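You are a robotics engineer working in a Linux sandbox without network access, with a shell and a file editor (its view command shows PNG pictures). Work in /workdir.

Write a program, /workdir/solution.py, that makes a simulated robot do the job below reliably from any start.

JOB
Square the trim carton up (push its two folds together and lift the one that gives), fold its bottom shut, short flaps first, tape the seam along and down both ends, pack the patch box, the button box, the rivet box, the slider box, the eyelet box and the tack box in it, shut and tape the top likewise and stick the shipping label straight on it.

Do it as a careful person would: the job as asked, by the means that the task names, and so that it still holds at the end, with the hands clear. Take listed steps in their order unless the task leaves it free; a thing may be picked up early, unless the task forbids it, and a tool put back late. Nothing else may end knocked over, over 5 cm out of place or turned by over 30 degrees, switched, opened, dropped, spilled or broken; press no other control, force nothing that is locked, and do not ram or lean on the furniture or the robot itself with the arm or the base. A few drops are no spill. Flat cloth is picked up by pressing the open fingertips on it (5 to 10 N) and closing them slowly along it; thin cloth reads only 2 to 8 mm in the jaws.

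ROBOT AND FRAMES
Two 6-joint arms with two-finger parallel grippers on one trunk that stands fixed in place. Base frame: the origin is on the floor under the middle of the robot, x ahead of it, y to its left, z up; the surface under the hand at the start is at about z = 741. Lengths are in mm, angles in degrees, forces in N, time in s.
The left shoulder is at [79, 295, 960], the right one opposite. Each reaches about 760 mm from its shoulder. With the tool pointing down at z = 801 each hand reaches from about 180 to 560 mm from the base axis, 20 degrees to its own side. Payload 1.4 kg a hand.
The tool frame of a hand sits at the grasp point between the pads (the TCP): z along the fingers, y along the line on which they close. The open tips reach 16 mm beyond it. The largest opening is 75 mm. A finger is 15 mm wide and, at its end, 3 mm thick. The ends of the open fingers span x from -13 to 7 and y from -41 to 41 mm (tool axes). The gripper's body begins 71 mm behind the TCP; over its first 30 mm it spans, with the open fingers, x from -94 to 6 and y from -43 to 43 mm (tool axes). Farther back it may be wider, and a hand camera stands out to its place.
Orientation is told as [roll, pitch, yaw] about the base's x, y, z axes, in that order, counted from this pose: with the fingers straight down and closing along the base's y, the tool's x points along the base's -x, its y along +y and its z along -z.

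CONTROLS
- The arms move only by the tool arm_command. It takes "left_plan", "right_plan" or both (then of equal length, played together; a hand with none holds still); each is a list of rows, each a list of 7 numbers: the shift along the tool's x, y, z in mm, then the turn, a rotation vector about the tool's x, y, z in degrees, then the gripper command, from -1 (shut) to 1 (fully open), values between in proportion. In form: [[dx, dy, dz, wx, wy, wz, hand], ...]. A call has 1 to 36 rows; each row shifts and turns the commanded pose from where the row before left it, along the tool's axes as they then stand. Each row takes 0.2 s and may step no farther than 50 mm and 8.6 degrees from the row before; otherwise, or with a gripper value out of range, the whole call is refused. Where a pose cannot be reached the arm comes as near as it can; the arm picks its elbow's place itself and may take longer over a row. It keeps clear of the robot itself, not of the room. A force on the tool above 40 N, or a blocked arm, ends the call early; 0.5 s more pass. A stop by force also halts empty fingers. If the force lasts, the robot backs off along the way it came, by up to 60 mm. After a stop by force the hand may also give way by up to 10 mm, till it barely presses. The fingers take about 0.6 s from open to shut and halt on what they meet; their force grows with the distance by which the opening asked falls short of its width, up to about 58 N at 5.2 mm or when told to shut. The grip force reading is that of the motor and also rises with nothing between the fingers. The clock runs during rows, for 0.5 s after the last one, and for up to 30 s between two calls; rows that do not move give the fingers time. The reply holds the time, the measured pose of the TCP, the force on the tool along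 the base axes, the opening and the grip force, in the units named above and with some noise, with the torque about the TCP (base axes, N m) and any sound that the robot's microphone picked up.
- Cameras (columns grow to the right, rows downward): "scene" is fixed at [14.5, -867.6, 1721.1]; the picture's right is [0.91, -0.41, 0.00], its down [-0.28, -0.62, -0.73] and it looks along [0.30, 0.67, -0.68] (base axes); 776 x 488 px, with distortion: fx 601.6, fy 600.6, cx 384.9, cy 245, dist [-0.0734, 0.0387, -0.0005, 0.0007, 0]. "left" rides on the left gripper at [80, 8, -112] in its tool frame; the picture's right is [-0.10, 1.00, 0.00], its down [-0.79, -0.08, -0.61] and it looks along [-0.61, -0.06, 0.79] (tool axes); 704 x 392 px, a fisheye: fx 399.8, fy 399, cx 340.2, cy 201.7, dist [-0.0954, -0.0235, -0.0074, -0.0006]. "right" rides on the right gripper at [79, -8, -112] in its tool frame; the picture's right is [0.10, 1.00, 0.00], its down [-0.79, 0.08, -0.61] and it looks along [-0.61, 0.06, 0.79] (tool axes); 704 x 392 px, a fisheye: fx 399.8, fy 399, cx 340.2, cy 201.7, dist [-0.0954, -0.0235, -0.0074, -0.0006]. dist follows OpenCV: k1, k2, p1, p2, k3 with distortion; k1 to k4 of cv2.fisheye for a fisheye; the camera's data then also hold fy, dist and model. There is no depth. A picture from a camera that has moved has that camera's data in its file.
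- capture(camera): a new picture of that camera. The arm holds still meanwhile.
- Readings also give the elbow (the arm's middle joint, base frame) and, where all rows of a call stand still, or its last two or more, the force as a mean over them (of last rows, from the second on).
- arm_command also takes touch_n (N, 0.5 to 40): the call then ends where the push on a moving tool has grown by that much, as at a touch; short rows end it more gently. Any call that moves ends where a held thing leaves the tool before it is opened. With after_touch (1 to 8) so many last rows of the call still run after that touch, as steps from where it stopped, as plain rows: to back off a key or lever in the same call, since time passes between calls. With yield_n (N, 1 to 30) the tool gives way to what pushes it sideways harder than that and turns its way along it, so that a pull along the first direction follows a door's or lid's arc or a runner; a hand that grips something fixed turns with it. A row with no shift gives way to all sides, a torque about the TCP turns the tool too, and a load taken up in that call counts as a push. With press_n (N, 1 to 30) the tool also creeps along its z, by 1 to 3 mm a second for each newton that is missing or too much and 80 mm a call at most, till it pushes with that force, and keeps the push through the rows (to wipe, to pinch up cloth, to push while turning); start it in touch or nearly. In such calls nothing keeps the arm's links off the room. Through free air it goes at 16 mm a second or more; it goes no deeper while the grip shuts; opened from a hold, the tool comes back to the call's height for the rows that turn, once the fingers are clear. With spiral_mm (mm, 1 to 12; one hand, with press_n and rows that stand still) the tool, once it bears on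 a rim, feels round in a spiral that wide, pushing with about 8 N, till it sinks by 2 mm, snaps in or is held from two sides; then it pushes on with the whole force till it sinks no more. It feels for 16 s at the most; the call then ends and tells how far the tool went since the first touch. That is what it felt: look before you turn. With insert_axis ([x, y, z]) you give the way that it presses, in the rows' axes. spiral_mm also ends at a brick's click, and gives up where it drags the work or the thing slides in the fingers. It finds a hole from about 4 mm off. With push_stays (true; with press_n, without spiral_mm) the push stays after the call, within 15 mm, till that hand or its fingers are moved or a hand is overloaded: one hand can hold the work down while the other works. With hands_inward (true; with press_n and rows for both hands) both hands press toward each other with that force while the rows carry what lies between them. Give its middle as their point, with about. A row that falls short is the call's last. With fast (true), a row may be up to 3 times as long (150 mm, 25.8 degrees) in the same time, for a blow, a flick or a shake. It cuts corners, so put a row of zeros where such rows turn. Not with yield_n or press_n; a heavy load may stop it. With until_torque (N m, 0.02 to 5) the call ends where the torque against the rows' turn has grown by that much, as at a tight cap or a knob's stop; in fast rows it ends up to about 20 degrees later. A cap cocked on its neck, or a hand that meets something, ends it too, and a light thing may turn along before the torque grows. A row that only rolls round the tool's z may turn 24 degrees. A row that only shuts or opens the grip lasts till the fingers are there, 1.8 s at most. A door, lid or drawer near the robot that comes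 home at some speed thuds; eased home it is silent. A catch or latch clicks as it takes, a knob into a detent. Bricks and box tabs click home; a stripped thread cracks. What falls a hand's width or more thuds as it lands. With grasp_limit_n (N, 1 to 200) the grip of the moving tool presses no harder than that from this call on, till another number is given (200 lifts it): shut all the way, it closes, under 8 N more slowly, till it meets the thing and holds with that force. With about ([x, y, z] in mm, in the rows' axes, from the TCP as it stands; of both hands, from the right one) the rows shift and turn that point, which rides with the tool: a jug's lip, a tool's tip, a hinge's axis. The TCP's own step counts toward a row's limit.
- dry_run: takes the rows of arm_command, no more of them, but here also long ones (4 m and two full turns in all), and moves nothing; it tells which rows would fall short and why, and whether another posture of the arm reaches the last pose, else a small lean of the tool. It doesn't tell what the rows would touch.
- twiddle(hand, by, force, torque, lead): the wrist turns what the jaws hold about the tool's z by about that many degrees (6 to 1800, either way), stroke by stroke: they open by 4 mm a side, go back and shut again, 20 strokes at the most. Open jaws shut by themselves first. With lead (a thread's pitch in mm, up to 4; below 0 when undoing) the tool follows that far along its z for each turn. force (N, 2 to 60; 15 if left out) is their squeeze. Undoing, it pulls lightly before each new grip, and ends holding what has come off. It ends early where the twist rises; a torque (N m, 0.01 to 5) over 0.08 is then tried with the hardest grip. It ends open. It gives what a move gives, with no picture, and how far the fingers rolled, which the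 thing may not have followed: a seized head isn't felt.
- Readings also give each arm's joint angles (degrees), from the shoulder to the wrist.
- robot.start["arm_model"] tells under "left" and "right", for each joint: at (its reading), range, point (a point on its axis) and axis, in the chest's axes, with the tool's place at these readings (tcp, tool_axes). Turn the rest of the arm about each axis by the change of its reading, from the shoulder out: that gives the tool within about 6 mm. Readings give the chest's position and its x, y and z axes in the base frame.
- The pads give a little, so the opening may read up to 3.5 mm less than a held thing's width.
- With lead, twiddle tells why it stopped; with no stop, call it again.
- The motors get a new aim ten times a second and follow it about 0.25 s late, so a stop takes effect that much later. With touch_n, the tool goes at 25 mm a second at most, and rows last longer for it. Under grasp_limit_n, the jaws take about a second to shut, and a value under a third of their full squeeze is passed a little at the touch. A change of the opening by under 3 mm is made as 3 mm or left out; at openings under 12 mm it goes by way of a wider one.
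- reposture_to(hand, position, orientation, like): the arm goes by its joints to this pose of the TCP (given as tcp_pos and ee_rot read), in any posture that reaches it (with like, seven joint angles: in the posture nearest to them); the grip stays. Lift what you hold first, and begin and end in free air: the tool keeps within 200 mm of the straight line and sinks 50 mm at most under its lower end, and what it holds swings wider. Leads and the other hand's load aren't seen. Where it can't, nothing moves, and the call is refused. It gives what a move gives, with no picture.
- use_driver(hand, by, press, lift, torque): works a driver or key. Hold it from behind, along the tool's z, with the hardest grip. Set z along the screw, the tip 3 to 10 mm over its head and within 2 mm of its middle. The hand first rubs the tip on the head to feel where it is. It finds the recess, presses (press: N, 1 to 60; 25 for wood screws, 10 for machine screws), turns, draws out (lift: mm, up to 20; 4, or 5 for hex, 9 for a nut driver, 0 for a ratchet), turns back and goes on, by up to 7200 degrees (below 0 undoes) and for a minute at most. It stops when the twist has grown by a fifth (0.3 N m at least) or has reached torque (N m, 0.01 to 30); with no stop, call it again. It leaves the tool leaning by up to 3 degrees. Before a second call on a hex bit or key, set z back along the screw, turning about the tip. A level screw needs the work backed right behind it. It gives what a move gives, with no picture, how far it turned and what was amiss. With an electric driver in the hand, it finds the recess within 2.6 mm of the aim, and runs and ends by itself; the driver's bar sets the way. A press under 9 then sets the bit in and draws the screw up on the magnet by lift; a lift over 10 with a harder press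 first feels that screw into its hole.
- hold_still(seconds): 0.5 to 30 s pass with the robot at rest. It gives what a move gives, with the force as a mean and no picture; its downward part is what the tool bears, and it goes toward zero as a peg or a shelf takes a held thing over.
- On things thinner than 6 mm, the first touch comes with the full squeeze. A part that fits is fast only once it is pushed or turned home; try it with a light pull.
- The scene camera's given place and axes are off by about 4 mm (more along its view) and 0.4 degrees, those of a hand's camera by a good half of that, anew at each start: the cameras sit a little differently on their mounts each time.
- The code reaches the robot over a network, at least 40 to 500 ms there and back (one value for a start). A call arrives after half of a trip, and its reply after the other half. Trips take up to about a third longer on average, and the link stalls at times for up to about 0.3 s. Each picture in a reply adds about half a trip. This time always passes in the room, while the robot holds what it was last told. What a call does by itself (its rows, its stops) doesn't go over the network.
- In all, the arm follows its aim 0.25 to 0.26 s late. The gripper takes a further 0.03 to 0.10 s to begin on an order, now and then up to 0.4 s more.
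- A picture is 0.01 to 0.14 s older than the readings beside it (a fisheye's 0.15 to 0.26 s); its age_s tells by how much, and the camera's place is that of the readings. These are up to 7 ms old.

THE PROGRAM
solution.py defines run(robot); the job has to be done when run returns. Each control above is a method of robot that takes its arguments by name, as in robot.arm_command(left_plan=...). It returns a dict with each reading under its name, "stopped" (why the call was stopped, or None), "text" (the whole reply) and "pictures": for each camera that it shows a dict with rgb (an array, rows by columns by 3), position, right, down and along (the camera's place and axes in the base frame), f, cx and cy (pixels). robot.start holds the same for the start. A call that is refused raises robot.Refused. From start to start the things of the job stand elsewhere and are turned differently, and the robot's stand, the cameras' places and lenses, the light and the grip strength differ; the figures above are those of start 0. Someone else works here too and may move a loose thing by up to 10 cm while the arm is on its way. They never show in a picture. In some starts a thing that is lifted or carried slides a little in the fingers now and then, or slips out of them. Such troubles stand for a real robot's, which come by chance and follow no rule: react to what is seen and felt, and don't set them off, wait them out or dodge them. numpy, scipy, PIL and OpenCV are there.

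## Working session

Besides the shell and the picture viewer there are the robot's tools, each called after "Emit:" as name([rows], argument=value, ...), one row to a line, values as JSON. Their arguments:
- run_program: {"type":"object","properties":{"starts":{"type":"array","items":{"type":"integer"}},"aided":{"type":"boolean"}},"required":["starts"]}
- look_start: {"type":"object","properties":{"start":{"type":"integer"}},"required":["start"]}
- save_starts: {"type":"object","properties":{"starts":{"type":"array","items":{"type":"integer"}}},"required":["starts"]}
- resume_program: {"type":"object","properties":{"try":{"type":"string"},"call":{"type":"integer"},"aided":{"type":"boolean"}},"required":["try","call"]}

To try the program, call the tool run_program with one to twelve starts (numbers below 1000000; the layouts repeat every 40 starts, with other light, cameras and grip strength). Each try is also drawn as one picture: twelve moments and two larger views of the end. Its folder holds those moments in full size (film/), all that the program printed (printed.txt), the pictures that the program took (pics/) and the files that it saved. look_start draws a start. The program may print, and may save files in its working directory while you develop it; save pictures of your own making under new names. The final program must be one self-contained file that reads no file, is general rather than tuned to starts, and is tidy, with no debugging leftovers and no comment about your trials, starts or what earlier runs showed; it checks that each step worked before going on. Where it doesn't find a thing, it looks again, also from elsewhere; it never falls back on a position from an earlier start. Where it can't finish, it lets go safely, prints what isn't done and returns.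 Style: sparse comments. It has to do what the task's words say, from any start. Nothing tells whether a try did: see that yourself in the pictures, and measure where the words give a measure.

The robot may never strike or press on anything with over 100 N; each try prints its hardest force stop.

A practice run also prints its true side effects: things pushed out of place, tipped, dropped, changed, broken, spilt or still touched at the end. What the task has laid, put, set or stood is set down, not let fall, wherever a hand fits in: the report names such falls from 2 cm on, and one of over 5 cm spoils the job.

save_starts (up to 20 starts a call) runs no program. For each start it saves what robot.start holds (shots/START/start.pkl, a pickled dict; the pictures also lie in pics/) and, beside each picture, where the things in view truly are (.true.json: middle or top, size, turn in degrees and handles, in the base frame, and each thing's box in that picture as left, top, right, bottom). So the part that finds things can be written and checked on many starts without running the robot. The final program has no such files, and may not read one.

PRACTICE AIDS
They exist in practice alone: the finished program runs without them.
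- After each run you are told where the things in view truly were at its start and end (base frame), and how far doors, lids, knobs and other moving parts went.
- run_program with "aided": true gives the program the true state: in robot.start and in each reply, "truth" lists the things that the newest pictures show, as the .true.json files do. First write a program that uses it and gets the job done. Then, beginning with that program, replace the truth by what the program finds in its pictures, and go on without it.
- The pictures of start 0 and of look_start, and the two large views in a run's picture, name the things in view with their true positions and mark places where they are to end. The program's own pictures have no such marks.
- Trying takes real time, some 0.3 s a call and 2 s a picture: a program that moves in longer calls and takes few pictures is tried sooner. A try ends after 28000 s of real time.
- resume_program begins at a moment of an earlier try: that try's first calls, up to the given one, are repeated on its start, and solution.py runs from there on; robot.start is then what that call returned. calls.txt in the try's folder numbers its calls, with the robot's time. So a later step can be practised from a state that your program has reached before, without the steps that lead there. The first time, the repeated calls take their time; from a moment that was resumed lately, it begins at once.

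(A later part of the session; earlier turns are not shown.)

```bash
cd /workdir && cat tmp/lib.py; cat tmp/st.py; cat tmp/ed.py; cat sm.sh; cat lg.sh; ls runs/096_start22 | head -50
```

```text
import glob,pickle,json,os,sys
src = "".join(open(f).read() for f in sorted(glob.glob("/workdir/src/*.py")))
exec(src)
np.set_printoptions(suppress=True, linewidth=200, precision=1)
def note(*a,**k): pass
def scene_cam(run, img=None):
    d=glob.glob('/workdir/runs/%s'%run)[0]; j=json.load(open(d+'/pics/000_scene.json'))
    j=j.get('camera',j); j['rgb']=cv2.imread(img or d+'/pics/000_scene.png')[...,::-1].copy(); return Cam(j)
def edges_of(b):
    c,R,h=b; P=[c+R@(h*V(i,j,0)) for i,j in ((1,1),(1,-1),(-1,-1),(-1,1))]; return list(zip(P,P[1:]+P[:1]))
def draw(cam,img,segs,col=(0,255,255),sc=1):
    for a,b in segs:
        uv=(cam.project(np.linspace(a,b,12))+0.5)*sc-0.5; cv2.polylines(img,[np.round(uv*8).astype(np.int32)],False,col,1,cv2.LINE_AA,3)
    return img
def load(f):
    kind, vs, args = pickle.load(open(f,'rb')); out=[]
    for v in vs:
        c=object.__new__(Cam); c.__dict__.update(v); c.rgb=cv2.imdecode(v['rgb'],1); out.append(c)
    def un(x):
        if isinstance(x,tuple) and len(x)==2 and isinstance(x[0],str) and x[0]=='Carton':
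            c=object.__new__(Carton); c.__dict__.update(x[1]); return c
        return x
    return kind,out,[un(x) for x in args]
def save(f,ims,cols=None,gamma=1):
    if not isinstance(ims,list): ims=[ims]
    cols=cols or len(ims)
    ims=[np.dstack([i]*3) if i.ndim==2 else i for i in ims]
    h=max(i.shape[0] for i in ims); w=max(i.shape[1] for i in ims)
    ims=[np.pad(i,((0,h-i.shape[0]+2),(0,w-i.shape[1]+2),(0,0))) for i in ims]
    while len(ims)%cols: ims.append(ims[0]*0)
    m=np.vstack([np.hstack(ims[k:k+cols]) for k in range(0,len(ims),cols)])[:,:,::-1]
    cv2.imwrite(f,(255*(np.clip(m,0,255)/255.)**gamma).astype(np.uint8))
def I(v): return ",".join("%d" % round(x) for x in np.ravel(v))
def surveys():
    d={}
    for f in sorted(glob.glob('/workdir/runs/*/see_*survey.pkl')): d[int(f.split('/')[-2].split('start')[1])]=f
    return dict(sorted(d.items()))
def seen(views): return {n:t for v in views for n,t in v.truth.items()}
_d=open('/workdir/devlib.py').read()
exec(_d[_d.index('def true_carton'):_d.index('LAYOUT = ')])
def cartons(pat='*'):
    return sorted(glob.glob('/workdir/runs/%s/see_*_carton.pkl'%pat))
def name(f): return f.split('/')[-2].replace('_start',':')+':'+f.split('see_')[1][:3]
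def path(n,kind):
    a,b,c=n.split(':'); return '/workdir/runs/%s_start%s/see_%s_%s.pkl'%(a,b,c,kind)
WB=pickle.load(open('/workdir/tmp/wb.pkl','rb')) if os.path.exists('/workdir/tmp/wb.pkl') else {}
_load=load
def load(f):
    k,vs,a=_load(f); st=int(f.split('/')[-2].split('start')[1])
    for v in vs:
        if not hasattr(v,'gain'): v.gain=WOOD/WB.get(st,WB[0])[getattr(v,'side','left')]
        if not hasattr(v,'robot'): v.robot=np.zeros((0,4))
    return k,vs,a
from lib import *
import base64
def states(run): return {x['n']:x for x in map(json.loads,open('/workdir/runs/%s/state.txt'%run))}
class R_: pass
def jobat(run,n):
    x=states(run)[n]; r=R_(); r.start=pickle.load(open('/workdir/shots/0/start.pkl','rb')); r.start.update(x['last']); job=Job(r); a=job.arms
    fixed={k:a.room[k] for k in ('fixed','table')}
    d,a.error,a.weight,a.load,a.room,a.slack,a.holds,a.gain=pickle.loads(base64.b64decode(x['job'])); a.room.update(fixed)
    for k,(cls,v) in d.items():
        if cls: o=object.__new__(globals()[cls]); o.__dict__.update(v); v=o
        setattr(job,k,v)
    a.sent={s:(np.array(v[0]),np.array(v[1])) for s,v in x['cmd'].items()}; a.grip=x['grip']; a.correct(a.error); return job
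def nearest(a,s,q,groups=None,top=3):
    P,r=a.spheres(s,q); n=len(P); nl=len(a.load[s]); nf=n-15-nl-17; out=[]
    lab=lambda k:"finger" if k<nf else "body" if k<nf+12 else "wrist" if k<nf+14 else "cam" if k<nf+17 else "load" if k<n-15 else "arm%d"%(k-n+15)
    for g,B in a.room.items():
        if groups and g not in groups: continue
        for j,(c,T,h) in enumerate(B):
            d=(np.linalg.norm(np.maximum(np.abs((P-c)@T)-h,0),axis=1)-r)[:-2]; k=d.argmin(); out.append((int(d[k]),'%s%d-%s@%s'%(g,j,lab(k),I(P[k]))))
    return sorted(out)[:top]
def sub(f,a,b):
    f='/workdir/'+f; s=open(f).read(); assert s.count(a)==1,(f,a,s.count(a)); open(f,'w').write(s.replace(a,b))
def between(f,a,z,b):
    """replace from the start of a up to (not including) z"""
    f='/workdir/'+f; s=open(f).read(); assert s.count(a)==1,(f,a,s.count(a)); i=s.index(a); j=s.index(z,i+1) if z else len(s); open(f,'w').write(s[:i]+b+s[j:])
#!/bin/bash
# sm.sh run [starts]: trouble lines
for d in runs/$1_start${2:-*}; do echo "-- ${d#runs/}: $(grep '^== ' $d/log.txt | tail -1 | cut -c1-60)"; grep -E "STOP|FAILED|SHORT|KEY|TROUBLE|CRASH|nudge (left|right)" $d/log.txt | grep -v "heard snap$" | grep -v "heard rip, snap$" | sed 's/; the commanded pose.*//; s/(the readings are.*//; s/:[0-9]*>/>/g' | cut -c1-${W:-150} | head -${N:-12}; done
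#!/bin/bash
# lg.sh run start from-regex [to-regex]
sed -n "/$3/,/${4:-zzzz}/p" /workdir/runs/$1_start$2/log.txt | sed 's/ fl 0,0,0,0|0,0,0,0//' | cut -c1-${W:-150}
calls.txt
film
film.png
log.txt
pics
printed.txt
see_030_survey.pkl
see_033_box.pkl
see_037_box.pkl
see_046_box.pkl
see_048_box.pkl
see_052_box.pkl
see_061_box.pkl
see_063_box.pkl
see_067_box.pkl
see_076_box.pkl
see_089_carton.pkl
see_102_carton.pkl
see_115_carton.pkl
see_128_carton.pkl
see_149_carton.pkl
see_164_carton.pkl
see_172_carton.pkl
see_181_carton.pkl
see_183_gun.pkl
see_185_gun.pkl
see_195_gun.pkl
see_230_carton.pkl
see_240_carton.pkl
see_268_carton.pkl
see_270_gun.pkl
see_273_gun.pkl
see_322_gun.pkl
see_325_carton.pkl
see_327_end.pkl
see_336_carton.pkl
see_344_carton.pkl
see_352_carton.pkl
see_362_carton.pkl
see_372_carton.pkl
see_375_box.pkl
see_378_box.pkl
see_387_box.pkl
see_389_box.pkl
see_393_box.pkl
see_407_packed.pkl
see_410_box.pkl
see_415_box.pkl
see_417_box.pkl
see_421_box.pkl
```

```bash
cd /workdir/tmp && ls ../runs/096_start22/*label.pkl ../runs/096_start62/*label.pkl ../runs/096_start51/*label.pkl ../runs/088_start15/*label.pkl | head -40; cat > vl.py <<'E'
from lib import *
ims=[]
for a in sys.argv[1:]:
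    k,vs,args=load(path(a,'label')); v=vs[0]; im=v.rgb.copy()
    t=v.truth.get('shipping label') if hasattr(v,'truth') else None
    print(a, I(args[0][0]), t)
    ims.append(im)
save('m.png',ims,2)
E
python3 vl.py 096:22:706 096:22:715 096:62:687 096:62:696
```

```text
../runs/088_start15/see_714_label.pkl
../runs/088_start15/see_731_label.pkl
../runs/088_start15/see_740_label.pkl
../runs/088_start15/see_742_label.pkl
../runs/088_start15/see_755_label.pkl
../runs/096_start22/see_690_label.pkl
../runs/096_start22/see_706_label.pkl
../runs/096_start22/see_715_label.pkl
../runs/096_start22/see_717_label.pkl
../runs/096_start22/see_731_label.pkl
../runs/096_start22/see_739_label.pkl
../runs/096_start22/see_752_label.pkl
../runs/096_start22/see_760_label.pkl
../runs/096_start22/see_773_label.pkl
../runs/096_start22/see_781_label.pkl
../runs/096_start22/see_795_label.pkl
../runs/096_start22/see_803_label.pkl
../runs/096_start22/see_817_label.pkl
../runs/096_start22/see_825_label.pkl
../runs/096_start22/see_839_label.pkl
../runs/096_start22/see_847_label.pkl
../runs/096_start22/see_861_label.pkl
../runs/096_start51/see_647_label.pkl
../runs/096_start51/see_662_label.pkl
../runs/096_start51/see_671_label.pkl
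../runs/096_start51/see_673_label.pkl
../runs/096_start51/see_686_label.pkl
../runs/096_start62/see_672_label.pkl
../runs/096_start62/see_687_label.pkl
../runs/096_start62/see_696_label.pkl
../runs/096_start62/see_698_label.pkl
../runs/096_start62/see_711_label.pkl
096:22:706 380,7,846 {'name': 'shipping label', 'centre': [374.0, 7.0, 864.0], 'size': [76.0, 44.0, 0.0], 'yaw': -8.0, 'tilt': 52, 'foot_top_z': [846.0, 883.0]}
096:22:715 380,7,846 {'name': 'shipping label', 'centre': [379.0, 15.0, 846.0], 'size': [76.0, 44.0, 0.0], 'yaw': -5.0, 'tilt': 0, 'foot_top_z': [845.0, 847.0]}
096:62:687 383,11,846 {'name': 'shipping label', 'centre': [377.0, 11.0, 864.0], 'size': [76.0, 44.0, 0.0], 'yaw': -7.0, 'tilt': 50, 'foot_top_z': [846.0, 882.0]}
096:62:696 383,11,846 {'name': 'shipping label', 'centre': [383.0, 15.0, 846.0], 'size': [76.0, 44.0, 0.0], 'yaw': -15.0, 'tilt': 0, 'foot_top_z': [845.0, 847.0]}
```

View /workdir/tmp/m.png

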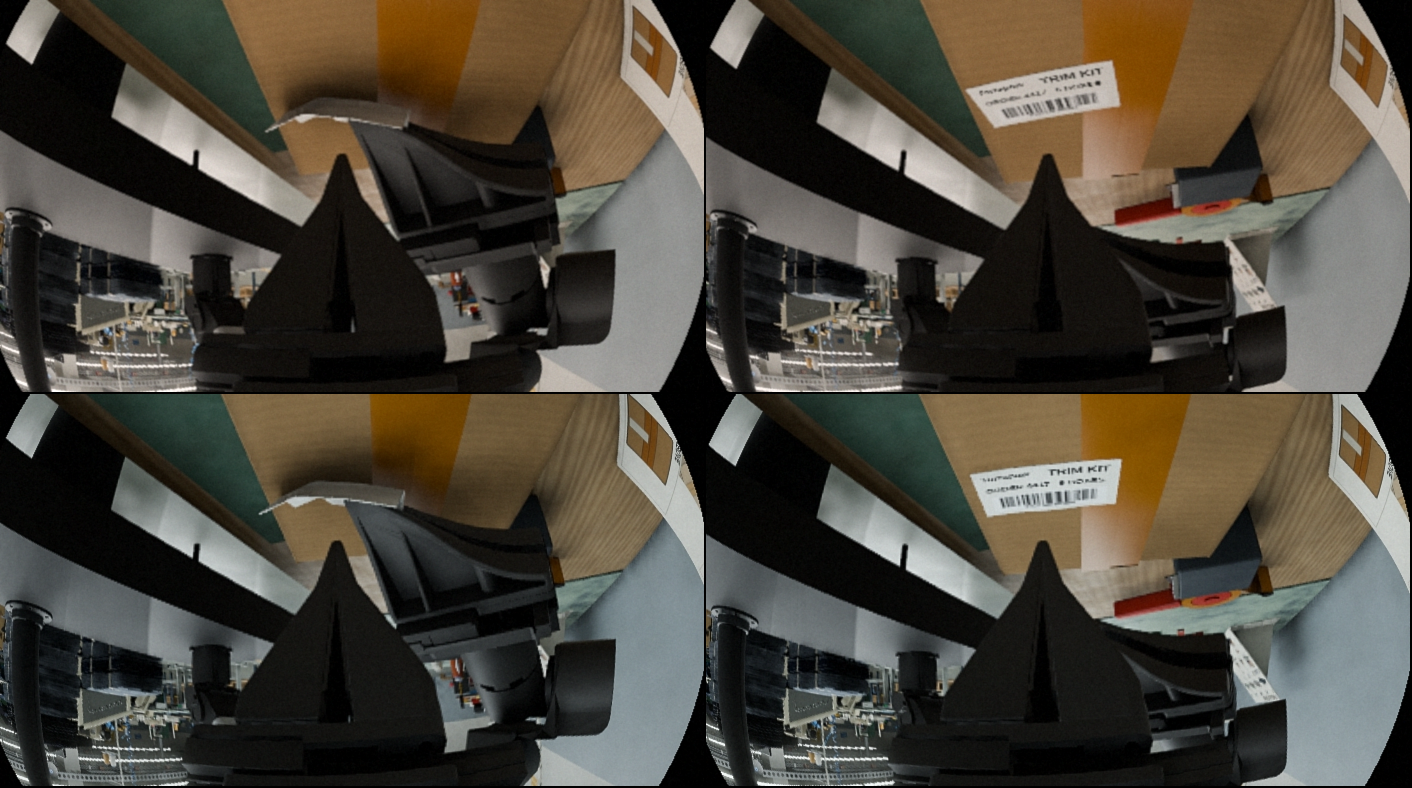

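```bash
cd /workdir/tmp && cat > vl2.py <<'E'
from lib import *
from st import states
for d in sorted(glob.glob('/workdir/runs/09[0-9]_start*')+glob.glob('/workdir/runs/088_start*')):
    fs=sorted(glob.glob(d+'/see_*_label.pkl'))
    out=[]
    for f in fs[:4]:
        k,vs,args=load(f); v=vs[0]
        t=v.truth.get('shipping label')
        if t: out.append('%s y%d t%d'%(I(t['centre']),t['yaw'],t['tilt']))
        if f==fs[0]:
            out.append('camyaw %d'%(np.degrees(np.arctan2(v.R[1,2],v.R[0,2])) if hasattr(v,'R') else 0))
    if out: print(d.split('/')[-1],' | '.join(out))
E
python3 vl2.py; grep -n "class Cam" -A22 ../src/*.py | cut -c1-170 | head -40
```

```text
088_start0 613,-339,815 y-113 t0 | camyaw -52 | 374,12,853 y-11 t7 | 374,11,846 y-12 t0 | 374,11,846 y-12 t0
088_start1 567,-272,815 y-91 t0 | camyaw -39 | 377,19,850 y-13 t0 | 377,19,846 y-13 t0 | 377,19,846 y-13 t0
088_start11 449,-405,815 y-88 t0 | camyaw -27 | 377,15,853 y-10 t7 | 377,13,847 y-11 t0 | 377,13,847 y-11 t0
088_start15 540,-513,815 y-80 t0 | camyaw -27 | 375,11,855 y-14 t33 | 374,7,846 y-14 t0 | 374,7,846 y-14 t0
088_start3 643,-463,815 y-63 t0 | camyaw -14 | 379,18,851 y-12 t2 | 378,18,846 y-13 t0 | 378,18,846 y-13 t0
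088_start5 582,-309,815 y-83 t0 | camyaw -32 | 374,11,850 y-14 t0 | 374,10,846 y-14 t0 | 374,10,846 y-14 t0
088_start6 523,-462,815 y-88 t0 | camyaw -37 | 379,18,850 y-13 t0 | 379,18,846 y-13 t0 | 379,18,846 y-13 t0
088_start7 516,-414,815 y-85 t0 | camyaw -34 | 375,12,852 y-15 t8 | 374,10,846 y-15 t0 | 374,10,846 y-15 t0
090_start10 529,-416,815 y-82 t0 | camyaw -31 | 374,10,851 y-15 t6 | 374,9,846 y-15 t0 | 374,9,846 y-15 t0
090_start13 558,-303,815 y-96 t0 | camyaw -44 | 375,15,851 y-14 t8 | 375,13,846 y-14 t0 | 375,13,846 y-14 t0
090_start14 450,-465,815 y-90 t0 | camyaw -39 | 377,15,851 y-15 t2 | 377,14,846 y-15 t0 | 377,14,846 y-15 t0
090_start18 516,-362,815 y-82 t0 | camyaw -30 | 372,15,851 y-16 t4 | 372,13,846 y-16 t0 | 372,13,846 y-16 t0
090_start2 538,-352,815 y-94 t0 | camyaw -43 | 373,11,851 y-14 t2 | 373,10,846 y-14 t0 | 373,10,846 y-14 t0
090_start4 528,-514,815 y-80 t0 | camyaw -28 | 375,13,850 y-13 t0 | 375,13,846 y-13 t0 | 375,13,846 y-13 t0
090_start57 671,-459,815 y-118 t0 | camyaw -67 | 376,11,851 y-14 t4 | 376,10,846 y-14 t0 | 376,10,846 y-14 t0
090_start9 571,-299,815 y-116 t0 | camyaw -54 | 381,17,853 y-10 t7 | 381,15,846 y-12 t0 | 381,15,846 y-12 t0
092_start23 540,-406,815 y-89 t0 | camyaw -38 | 376,8,850 y-14 t2 | 376,8,846 y-14 t0 | 376,8,846 y-14 t0
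092_start24 487,-452,815 y-94 t0 | camyaw -44 | 372,12,851 y-15 t4 | 372,11,847 y-15 t0 | 372,11,847 y-15 t0
092_start25 547,-315,815 y-82 t0 | camyaw -33 | 376,8,850 y-15 t0 | 376,8,847 y-15 t0 | 376,8,847 y-15 t0
092_start27 522,-450,815 y-93 t0 | camyaw -42 | 371,12,855 y-15 t35 | 371,8,846 y-16 t0 | 371,8,846 y-16 t0
092_start28 500,-415,815 y-90 t0 | camyaw -40 | 375,10,851 y-14 t2 | 375,8,846 y-14 t0 | 375,8,846 y-14 t0
094_start26 568,-332,815 y-114 t0 | camyaw -53 | 378,19,853 y-12 t8 | 378,18,847 y-12 t0 | 378,18,847 y-12 t0
094_start29 643,-555,815 y-51 t0 | camyaw -14 | 643,-555,815 y-51 t0 | 374,12,857 y-19 t33 | 372,8,846 y-14 t0
094_start41 567,-272,815 y-91 t0 | camyaw -39 | 373,15,850 y-12 t0 | 373,15,846 y-12 t0 | 373,15,846 y-12 t0
094_start43 643,-463,815 y-63 t0 | camyaw -13 | 379,20,851 y-13 t8 | 379,19,847 y-13 t0 | 379,19,847 y-13 t0
094_start45 582,-309,815 y-83 t0 | camyaw -33 | 373,11,850 y-12 t2 | 373,10,846 y-12 t0 | 373,10,846 y-12 t0
094_start55 540,-513,815 y-80 t0 | camyaw -27 | 375,14,851 y-15 t2 | 375,13,847 y-15 t0 | 375,13,847 y-15 t0
094_start56 483,-465,815 y-88 t0 | camyaw -36 | 376,12,850 y-14 t1 | 376,12,846 y-14 t0 | 376,12,846 y-14 t0
096_start20 609,-307,815 y-81 t0 | camyaw -30 | 377,11,850 y-11 t0 | 377,11,846 y-11 t0 | 377,11,846 y-11 t0
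096_start21 588,-416,815 y-83 t0 | camyaw -33 | 375,19,851 y-13 t7 | 375,18,846 y-14 t0 | 375,18,846 y-14 t0
096_start22 442,-306,815 y-90 t0 | camyaw -9 | 374,7,864 y-8 t52 | 379,15,846 y-5 t0 | 379,15,846 y-5 t0
096_start51 449,-405,815 y-88 t0 | camyaw -27 | 375,16,853 y-12 t7 | 375,14,846 y-13 t0 | 375,14,846 y-13 t0
096_start54 450,-465,815 y-90 t0 | camyaw -38 | 379,18,850 y-16 t1 | 377,18,846 y-16 t0 | 377,18,846 y-16 t0
096_start57 671,-459,815 y-118 t0 | camyaw -67 | 375,16,850 y-14 t0 | 375,16,846 y-14 t0 | 375,16,846 y-14 t0
096_start62 442,-306,815 y-90 t0 | camyaw -9 | 377,11,864 y-7 t50 | 383,15,846 y-15 t0 | 383,15,846 y-15 t0
096_start66 568,-332,815 y-114 t0 | camyaw -53 | 377,15,853 y-12 t7 | 377,14,847 y-12 t0 | 377,14,847 y-12 t0
096_start69 643,-555,815 y-51 t0 | camyaw -23 | 371,15,855 y-18 t11 | 369,14,846 y-16 t0 | 369,14,846 y-16 t0
../src/a_math.py:157:class Cam:
../src/a_math.py-158-    """One picture with its camera model; R's columns are right, down, along."""
../src/a_math.py-159-
../src/a_math.py-160-    def __init__(self, pic):
../src/a_math.py-161-        self.rgb = np.asarray(pic["rgb"])
../src/a_math.py-162-        self.p = np.array(pic["position"], float)
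../src/a_math.py-163-        self.R = Rot.from_matrix(np.column_stack([pic["right"], pic["down"], pic["along"]])).as_matrix()
../src/a_math.py-164-        self.f = V(pic["f"], pic.get("fy", pic["f"]))
../src/a_math.py-165-        self.c = V(pic["cx"], pic["cy"])
../src/a_math.py-166-        self.k = np.array(pic["dist"], float)
../src/a_math.py-167-        self.fish = pic["model"] == "fisheye"
../src/a_math.py-168-        self.h, self.w = self.rgb.shape[:2]
../src/a_math.py-169-
../src/a_math.py-170-    def local(self, X):
../src/a_math.py-171-        k = self.k
../src/a_math.py-172-        if self.fish:
../src/a_math.py-173-            r = np.hypot(X[..., 0], X[..., 1]) + 1e-9
../src/a_math.py-174-            t = np.arctan2(r, X[..., 2])
../src/a_math.py-175-            t2 = np.minimum(t, 1.25) ** 2
../src/a_math.py-176-            d = t * (1 + t2 * (k[0] + t2 * (k[1] + t2 * (k[2] + t2 * k[3]))))
../src/a_math.py-177-            return X[..., :2] * (d / r)[..., None] * self.f + self.c
../src/a_math.py-178-        z = np.maximum(X[..., 2], 1.0)
../src/a_math.py-179-        x, y = X[..., 0] / z, X[..., 1] / z
```

```bash
cd /workdir && cat src/b_arms.py
```

```text
# ---------------------------------------------------------------- arms

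STIFFNESS = V(80, 80, 80, 10, 10, 10) * 1000
FRICTION = V(0.6, 1.0, 1.0, 0.25, 0.15, 0.15) * 1000
SLACK = V(0.25, 0.62, 0.2, 0.2, 0.25, 0.25)
PLAY = V(-0.45, -0.05, -0.03, -0.06, -0.03, -0.14)
PARK = V(-60, 10, 85, 60, 90, 0)
TIP = V(-3, 0, 16)


def block(centre, half, R=np.eye(3)):
    return np.asarray(centre, float), R, np.asarray(half, float)


def back(pose, by, *grip):
    return (pose[0] - pose[1][:, 2] * by, pose[1], *grip)


def raised(pose, by):
    return (pose[0] + EZ * by, *pose[1:])


def opening(width):
    return min(OPEN, width / 37.5 - 1)


def hand_spheres(width):
    """Rows of x, y, z and radius that cover the hand, in its tool frame."""
    S = []
    for z in (13, -3, -20, -38, -57):
        thick = 1.5 + (16 - z) * 0.155
        for x in np.linspace(6 - thick * 1.3, -10 - (16 - z) * 0.93, 2 + (16 - z) // 22):
            S += [(x, s * (width / 2 + thick), z, thick) for s in (1, -1)]
    S += [(x, y, -86, 16) for x in np.linspace(-80, -8, 4) for y in (-29, 0, 29)]
    S += [(-44, 0, z, 42) for z in (-130, -165)]
    S += [(25, 0, -110, 12), (50, 0, -115, 12), (87, 0, -121, 34)]
    return np.array(S, float)


class Arms:
    """Moves the arms in true coordinates; a pose is (position, rotation[, grip])."""

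    def __init__(self, robot):
        self.robot = robot
        self.last = robot.start
        chest = np.array(robot.start["chest position"])
        self.nominal, self.kin = ({s: Kin(robot.start["arm_model"][s], chest) for s in SIDES} for _ in range(2))
        self.sent = {s: self.reading(s) for s in SIDES}
        self.grip = {s: opening(self.width(s)) for s in SIDES}
        self.slack = {s: np.zeros(6) for s in SIDES}
        self.holds, self.load, self.weight, self.gain = {}, {}, {}, {}
        for s in SIDES:
            self.release(s)
        self.room = {"table": [block((700, 0, TABLE - 100), (560, 1500, 100))],
                     "fixed": [block((42, 0, 765), (131, 430, 108)), block((960, 0, 1000), (100, 900, 300)), block((-48, 0, 1200), (45, 45, 400))]}
        self.correct({s: np.zeros(15) for s in SIDES})

    @contextmanager
    def supposing(self, grip, *without):
        """For planning: the fingers stand at grip, and some things don't count as obstacles."""
        room, grips = self.room, self.grip
        self.room, self.grip = {name: group for name, group in room.items() if name not in without}, dict.fromkeys(SIDES, grip)
        try:
            yield
        finally:
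            self.room, self.grip = room, grips

    def correct(self, errors):
        self.error = errors
        for s, e in errors.items():
            self.kin[s].base, self.kin[s].lim = e[6:9], self.nominal[s].lim + e[:6, None] + V(2, -2)
        self.cmd = {s: self.kin[s].chain(self.aim(s))[:2] for s in SIDES}

    def reading(self, s):
        return np.array(self.last[s + "_tcp_pos"], float), rpy(*self.last[s + "_ee_rot"])

    def width(self, s):
        return self.last[s + "_grip_width"]

    def motors(self, s, pose):
        return self.nominal[s].ik(*pose, np.array(self.last[s + "_joint angles"])[Kin.J])[0]

    def droop(self, s, q):
        """How far the motors give under what the hand carries."""
        weight, point = self.weight[s]
        return np.degrees(-weight * self.lever(s, q, point)[2] / STIFFNESS) if weight else 0.0

    def true(self, s, motors):
        q = motors + self.error[s][:6]
        return q + self.kin[s].sag(q)

    def aim(self, s):
        q = self.true(s, self.motors(s, self.sent[s]))
        return q + self.droop(s, q)

    def q(self, s):
        motors = self.motors(s, self.reading(s))
        return self.true(s, motors) + PLAY * (self.motors(s, self.sent[s]) - motors)

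    def pose(self, s):
        return self.kin[s].chain(self.q(s))[:2]

    def point(self, s, point):
        p, R = self.pose(s)
        return p + R @ point

    def solve(self, s, p, R):
        """Joint angles for a pose, or None."""
        q = self.kin[s].rough(p, R)
        if q is None or self.kin[s].margin(q) < -0.5:
            return None
        q, miss = self.kin[s].ik(p, R, q)
        return q if miss < 0.5 else None

    def first_in_reach(self, s, *poses):
        return next((pose for pose in poses if self.solve(s, *pose) is not None), poses[-1])

    def ease(self, s, poses, floor=-99):
        """The least room, in the joints and around the arm, along a row of poses; gives up at floor."""
        qs = [self.kin[s].rough(*pose[:2]) for pose in poses]
        least = min(-99 if q is None else min(self.kin[s].margin(q), q[2] - 22) for q in qs)
        for q in qs:
            if least > floor:
                least = min(least, 2 * self.clearance({OTHER[s]: PARK, s: q}, [s]))
        return least

    def easiest(self, s, options, enough=99):
        """Of (choice, poses) pairs, the room and the choice of the first with enough room, else of the one with most."""
        best = -99, None
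        for choice, poses in options:
            room = self.ease(s, poses, best[0]) if best[0] < enough else -99
            if room > best[0]:
                best = room, choice
        return best

    def lever(self, s, q, point):
        _, R, J = self.kin[s].jac(q)
        return J[:3] + np.cross(J[3:].T, R @ point).T

    def force(self, s, point):
        """The force that the hand exerts at a point of the tool, from how far the joints lag."""
        q = self.true(s, self.motors(s, self.reading(s)))
        torque = STIFFNESS * np.radians(self.aim(s) - q)
        return np.linalg.lstsq(self.lever(s, q, point).T / FRICTION[:, None], torque / FRICTION, rcond=None)[0]

    def bend(self, s, pose, force, point):
        """The command that brings the soft arm to a pose while it exerts a force there."""
        q = self.solve(s, pose[0], pose[1])
        if q is None:
            raise Failed("a pose is out of reach")
        kin = self.kin[s]
        q = np.clip(q + np.degrees(self.lever(s, q, point).T @ force / STIFFNESS), kin.lim[:, 0] + 1, kin.lim[:, 1] - 1)
        return (*kin.chain(q)[:2], *pose[2:])

    def play(self, paths, **options):
        """Sends one row for each pose."""
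        orders = {s: [] for s in paths}
        for s, path in paths.items():
            q = self.aim(s)
            for p, R, _ in path:
                before, (q, miss) = q, self.kin[s].ik(p, R, q)
                if miss > 1.5:
                    raise Failed("a pose is out of reach")
                self.slack[s] = np.clip(self.slack[s] + q - before, -SLACK, SLACK)
                orders[s].append(self.nominal[s].chain(q - self.error[s][:6] - self.kin[s].sag(q) - self.droop(s, q))[:2])
        first = 0
        while first < max(map(len, paths.values())):
            plans = {s + "_plan": [] for s in paths}
            for s, path in paths.items():
                for (p, R), (*pose, grip) in zip(orders[s][first:first + 36], path[first:first + 36]):
                    p0, R0 = self.sent[s]
                    row = np.r_[R0.T @ (p - p0), rotvec(R0.T @ R)]
                    row *= min(1, 49.5 / (norm(row[:3]) + 1e-9), 8.5 / (norm(row[3:]) + 1e-9)) * (norm(row) > 0.2)
                    plans[s + "_plan"].append([*row.tolist(), float(np.clip(grip, SHUT, OPEN))])
                    self.sent[s] = p0 + R0 @ row[:3], R0 @ from_rotvec(row[3:])
                    self.cmd[s], self.grip[s] = tuple(pose), grip
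            self.last = self.robot.arm_command(**plans, **options)
            stopped = self.last["stopped"] or ("held back" if "would meet" in self.last["text"] else "")
            if stopped:
                self.sent.update({s: self.reading(s) for s in SIDES if s in paths or s in stopped})
                self.correct(self.error)
            slipped = re.search(r"row (\d+) \((\w+) hand\): the held thing left", stopped)
            for s, width in self.holds.items():
                if width is not None and (self.width(s) < width - 7 or slipped and slipped[2] == s):
                    self.release(s)
                    raise Failed("a held thing slipped out of the fingers")
            if stopped and not slipped:
                raise (Failed if self.last["stopped"] else HeldBack)("an arm was stopped")
            first += max(int(slipped[1]) - 1, 0) if slipped else 36

    def release(self, s):
        self.holds[s], self.load[s], self.weight[s] = None, np.zeros((0, 4)), (0.0, np.zeros(3))

    def go(self, step=30, rows=1, **options):
        """Straight lines through the poses given under left and right, in step with each other."""
        ways = {s: options.pop(s) for s in SIDES if s in options}
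        ways = {s: w if isinstance(w, list) else [w] for s, w in ways.items()}
        at = {s: (*self.cmd[s], self.grip[s]) for s in ways}
        paths = {s: [] for s in ways}
        for k in range(max(map(len, ways.values()))):
            to = {s: (*w[min(k, len(w) - 1)], at[s][2])[:3] for s, w in ways.items()}
            spin = {s: rotvec(at[s][1].T @ to[s][1]) for s in ways}
            n = max([rows] + [math.ceil(max(norm(to[s][0] - at[s][0]) / step, norm(spin[s]) / min(8, step / 2))) for s in ways])
            for s in ways:
                paths[s] += [(at[s][0] + (to[s][0] - at[s][0]) * i / n, at[s][1] @ from_rotvec(spin[s] * i / n), to[s][2])
                             for i in range(1, n + 1)]
            at = to
        self.play(paths, **options)

    def reach(self, s, pose, tries=1, step=15, tolerance=1.5):
        """Goes straight to a pose, making up for each joint's lag and friction; returns by how much it was missed."""
        goal = self.solve(s, pose[0], pose[1])
        if goal is None:
            raise Failed("a pose is out of reach")
        for _ in range(tries):
            way = goal - self.q(s)
            lead = (SLACK * np.clip(way / 0.3, -1, 1) - self.slack[s]) * (way * self.slack[s] < 0.5 * SLACK * np.abs(way)) * (np.abs(way) > 0.12)
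            order = goal + np.clip(self.aim(s) - self.q(s) + 0.8 * lead, -3, 3)
            self.go(step=step, rows=2, **{s: (*self.kin[s].chain(order)[:2], *pose[2:])})
            miss = self.pose(s)[0] - pose[0]
            if norm(miss) < tolerance:
                break
        return miss

    def jaws(self, s, grip, **options):
        self.go(rows=3, **{s: (*self.cmd[s], grip)}, **options)
        return self.width(s)

    def spheres(self, s, q):
        p, R, joints, axs = self.kin[s].chain(q)
        hand = np.vstack([hand_spheres(37.5 * (self.grip[s] + 1)), self.load[s]])
        links = np.vstack([joints[4] + axs[4] * 22, (joints[3] + joints[4]) / 2, np.linspace(joints[3], joints[2], 7),
                           np.linspace(joints[2], joints[1], 5)[1:], [joints[0] + EZ * z for z in (-10, -70)]])
        return np.vstack([hand[:, :3] @ R.T + p, links]), np.r_[hand[:, 3], np.full(len(links), 38)]

    def clearance(self, qs, moving):
        boxes = [b for group in self.room.values() for b in group]
        centre, turned, half = (np.array(a) for a in zip(*boxes))
        body = {s: self.spheres(s, q) for s, q in qs.items()}
        (P, r), (Q, t) = body["left"], body["right"]
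        least = (cdist(P, Q) - r[:, None] - t).min() - 20
        for s in moving:
            P, r = body[s]
            outside = np.abs(np.einsum("bpi,bij->bpj", P[:-2] - centre[:, None], turned)) - half[:, None]
            least = min(least, (np.linalg.norm(np.maximum(outside, 0), axis=2) - r[:-2]).min(),
                        (cdist(P[:-13], P[-6:]) - r[:-13, None] - r[-6:]).min())
        return least

    def route(self, goals, margin, tries):
        """A smooth curve in joint space that keeps clear of the room and the other arm."""
        now = {s: self.aim(s) for s in SIDES}
        ends = [self.clearance(now, goals), self.clearance({**now, **goals}, goals)]
        if ends[1] < 0:
            return None
        rng = np.random.default_rng(0)
        for attempt in range(tries):
            spread = V(22, 14, 22, 35, 35, 30) * min(1.5, attempt / 30)
            knots = {s: np.array([now[s], *np.clip([now[s] + (q - now[s]) * f + rng.normal(size=6) * spread for f in (1 / 3, 2 / 3)],
                                                  self.kin[s].lim[:, 0] + 4, self.kin[s].lim[:, 1] - 4), q]) for s, q in goals.items()}

            def curve(t, knots=knots):
                return {s: V((1 - t) ** 3, 3 * t * (1 - t) ** 2, 3 * t * t * (1 - t), t ** 3) @ k for s, k in knots.items()}

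            if all(self.clearance({**now, **curve(t)}, goals) >= min(margin, ends[0] - 3 + 100 * t, ends[1] - 3 + 100 * (1 - t))
                   for t in (np.arange(1, 37) * 17 % 37) / 37):
                return curve
        return None

    def travel(self, speed=1.0, margin=28, grip=None, still=0, **targets):
        """Moves through free air to poses or joint angles; a new grip is taken on the way."""
        goals = {s: t if isinstance(t, np.ndarray) else self.solve(s, t[0], t[1]) for s, t in targets.items()}
        if any(q is None for q in goals.values()):
            raise Failed("a pose is out of reach")
        grips = {s: self.grip[s] if grip is None else grip[s] if isinstance(grip, dict) else grip for s in goals}
        self.grip.update({s: max(self.grip[s], g) for s, g in grips.items()})
        curve = self.route(goals, margin, 150 if len(goals) > 1 else 500)
        if curve is None and len(goals) > 1:
            for s, q in goals.items():
                self.travel(speed, margin, grips[s], still, **{s: q})
            return
        if curve is None:
            self.go(rows=3, **{s: (*self.cmd[s], grips[s]) for s in goals})
            curve = self.route(goals, margin / 2, 500)
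        if curve is None:
            raise Failed("no free way for the arm")
        fine = np.linspace(0, 1, 41)
        poses = [[self.kin[s].chain(q)[:2] for s, q in curve(t).items()] for t in fine]
        length = np.cumsum([0] + [1e-6 + max(max(norm(b[0] - a[0]) / 44, norm(rotvec(a[1].T @ b[1])) / 7.5) for a, b in zip(*pair))
                                  for pair in zip(poses, poses[1:])])
        pace = np.ones(math.ceil(length[-1] / speed) + 1)
        pace[[0, -1]] = 0.5
        times = np.r_[np.interp(np.cumsum(pace) / pace.sum() * length[-1], length, fine), np.ones(still)]
        self.play({s: [(*self.kin[s].chain(curve(t)[s])[:2], grips[s]) for t in times] for s in goals})
        # The summed-up rows drift from the robot's own aim; free air shows by how much.
        for s in goals:
            if not self.weight[s][0]:
                summed = self.motors(s, self.sent[s])
                drift = self.motors(s, self.reading(s)) + self.slack[s] - summed
                note("WARN drift %s %s" % (s, drift) if np.abs(drift).max() > 1.5 else "")
                self.sent[s] = self.nominal[s].chain(summed + drift * (1 if np.abs(drift).max() > 2 else 0.2))[:2]
        self.correct(self.error)

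    def picture(self, camera):
        reply = self.robot.capture(camera=camera)
        self.last = {**self.last, **reply}
        cam = Cam(reply["pictures"][camera])
        if camera in SIDES:
            p, R = self.reading(camera)
            cam.side, cam.joints, cam.gain = camera, self.q(camera) - self.error[camera][:6], self.gain.get(camera)
            cam.mount = R.T @ (cam.p - p), R.T @ cam.R
            cam.p, cam.R = camera_pose(self.nominal[camera], cam, self.error[camera])
        cam.robot = np.vstack([np.column_stack(self.spheres(s, self.q(s))) for s in SIDES if s != camera])
        return cam

    def gaze(self, s, eye, at, spin=0):
        """Joint angles that put a hand camera at eye, with the point at above the fingertips in its picture."""
        R = turn(at - eye, spin) @ axes(at - eye, EZ * (at - eye)[2]) @ turn(EY, 22)
        return self.solve(s, eye - R @ V(80, 8 * SIGN[s], -112), R)


def camera_pose(kin, cam, error):
    p, R = kin.chain(cam.joints + error[:6])[:2]
    return p + error[6:9] + R @ (cam.mount[0] + error[9:12]), R @ from_rotvec(error[12:]) @ cam.mount[1]
```

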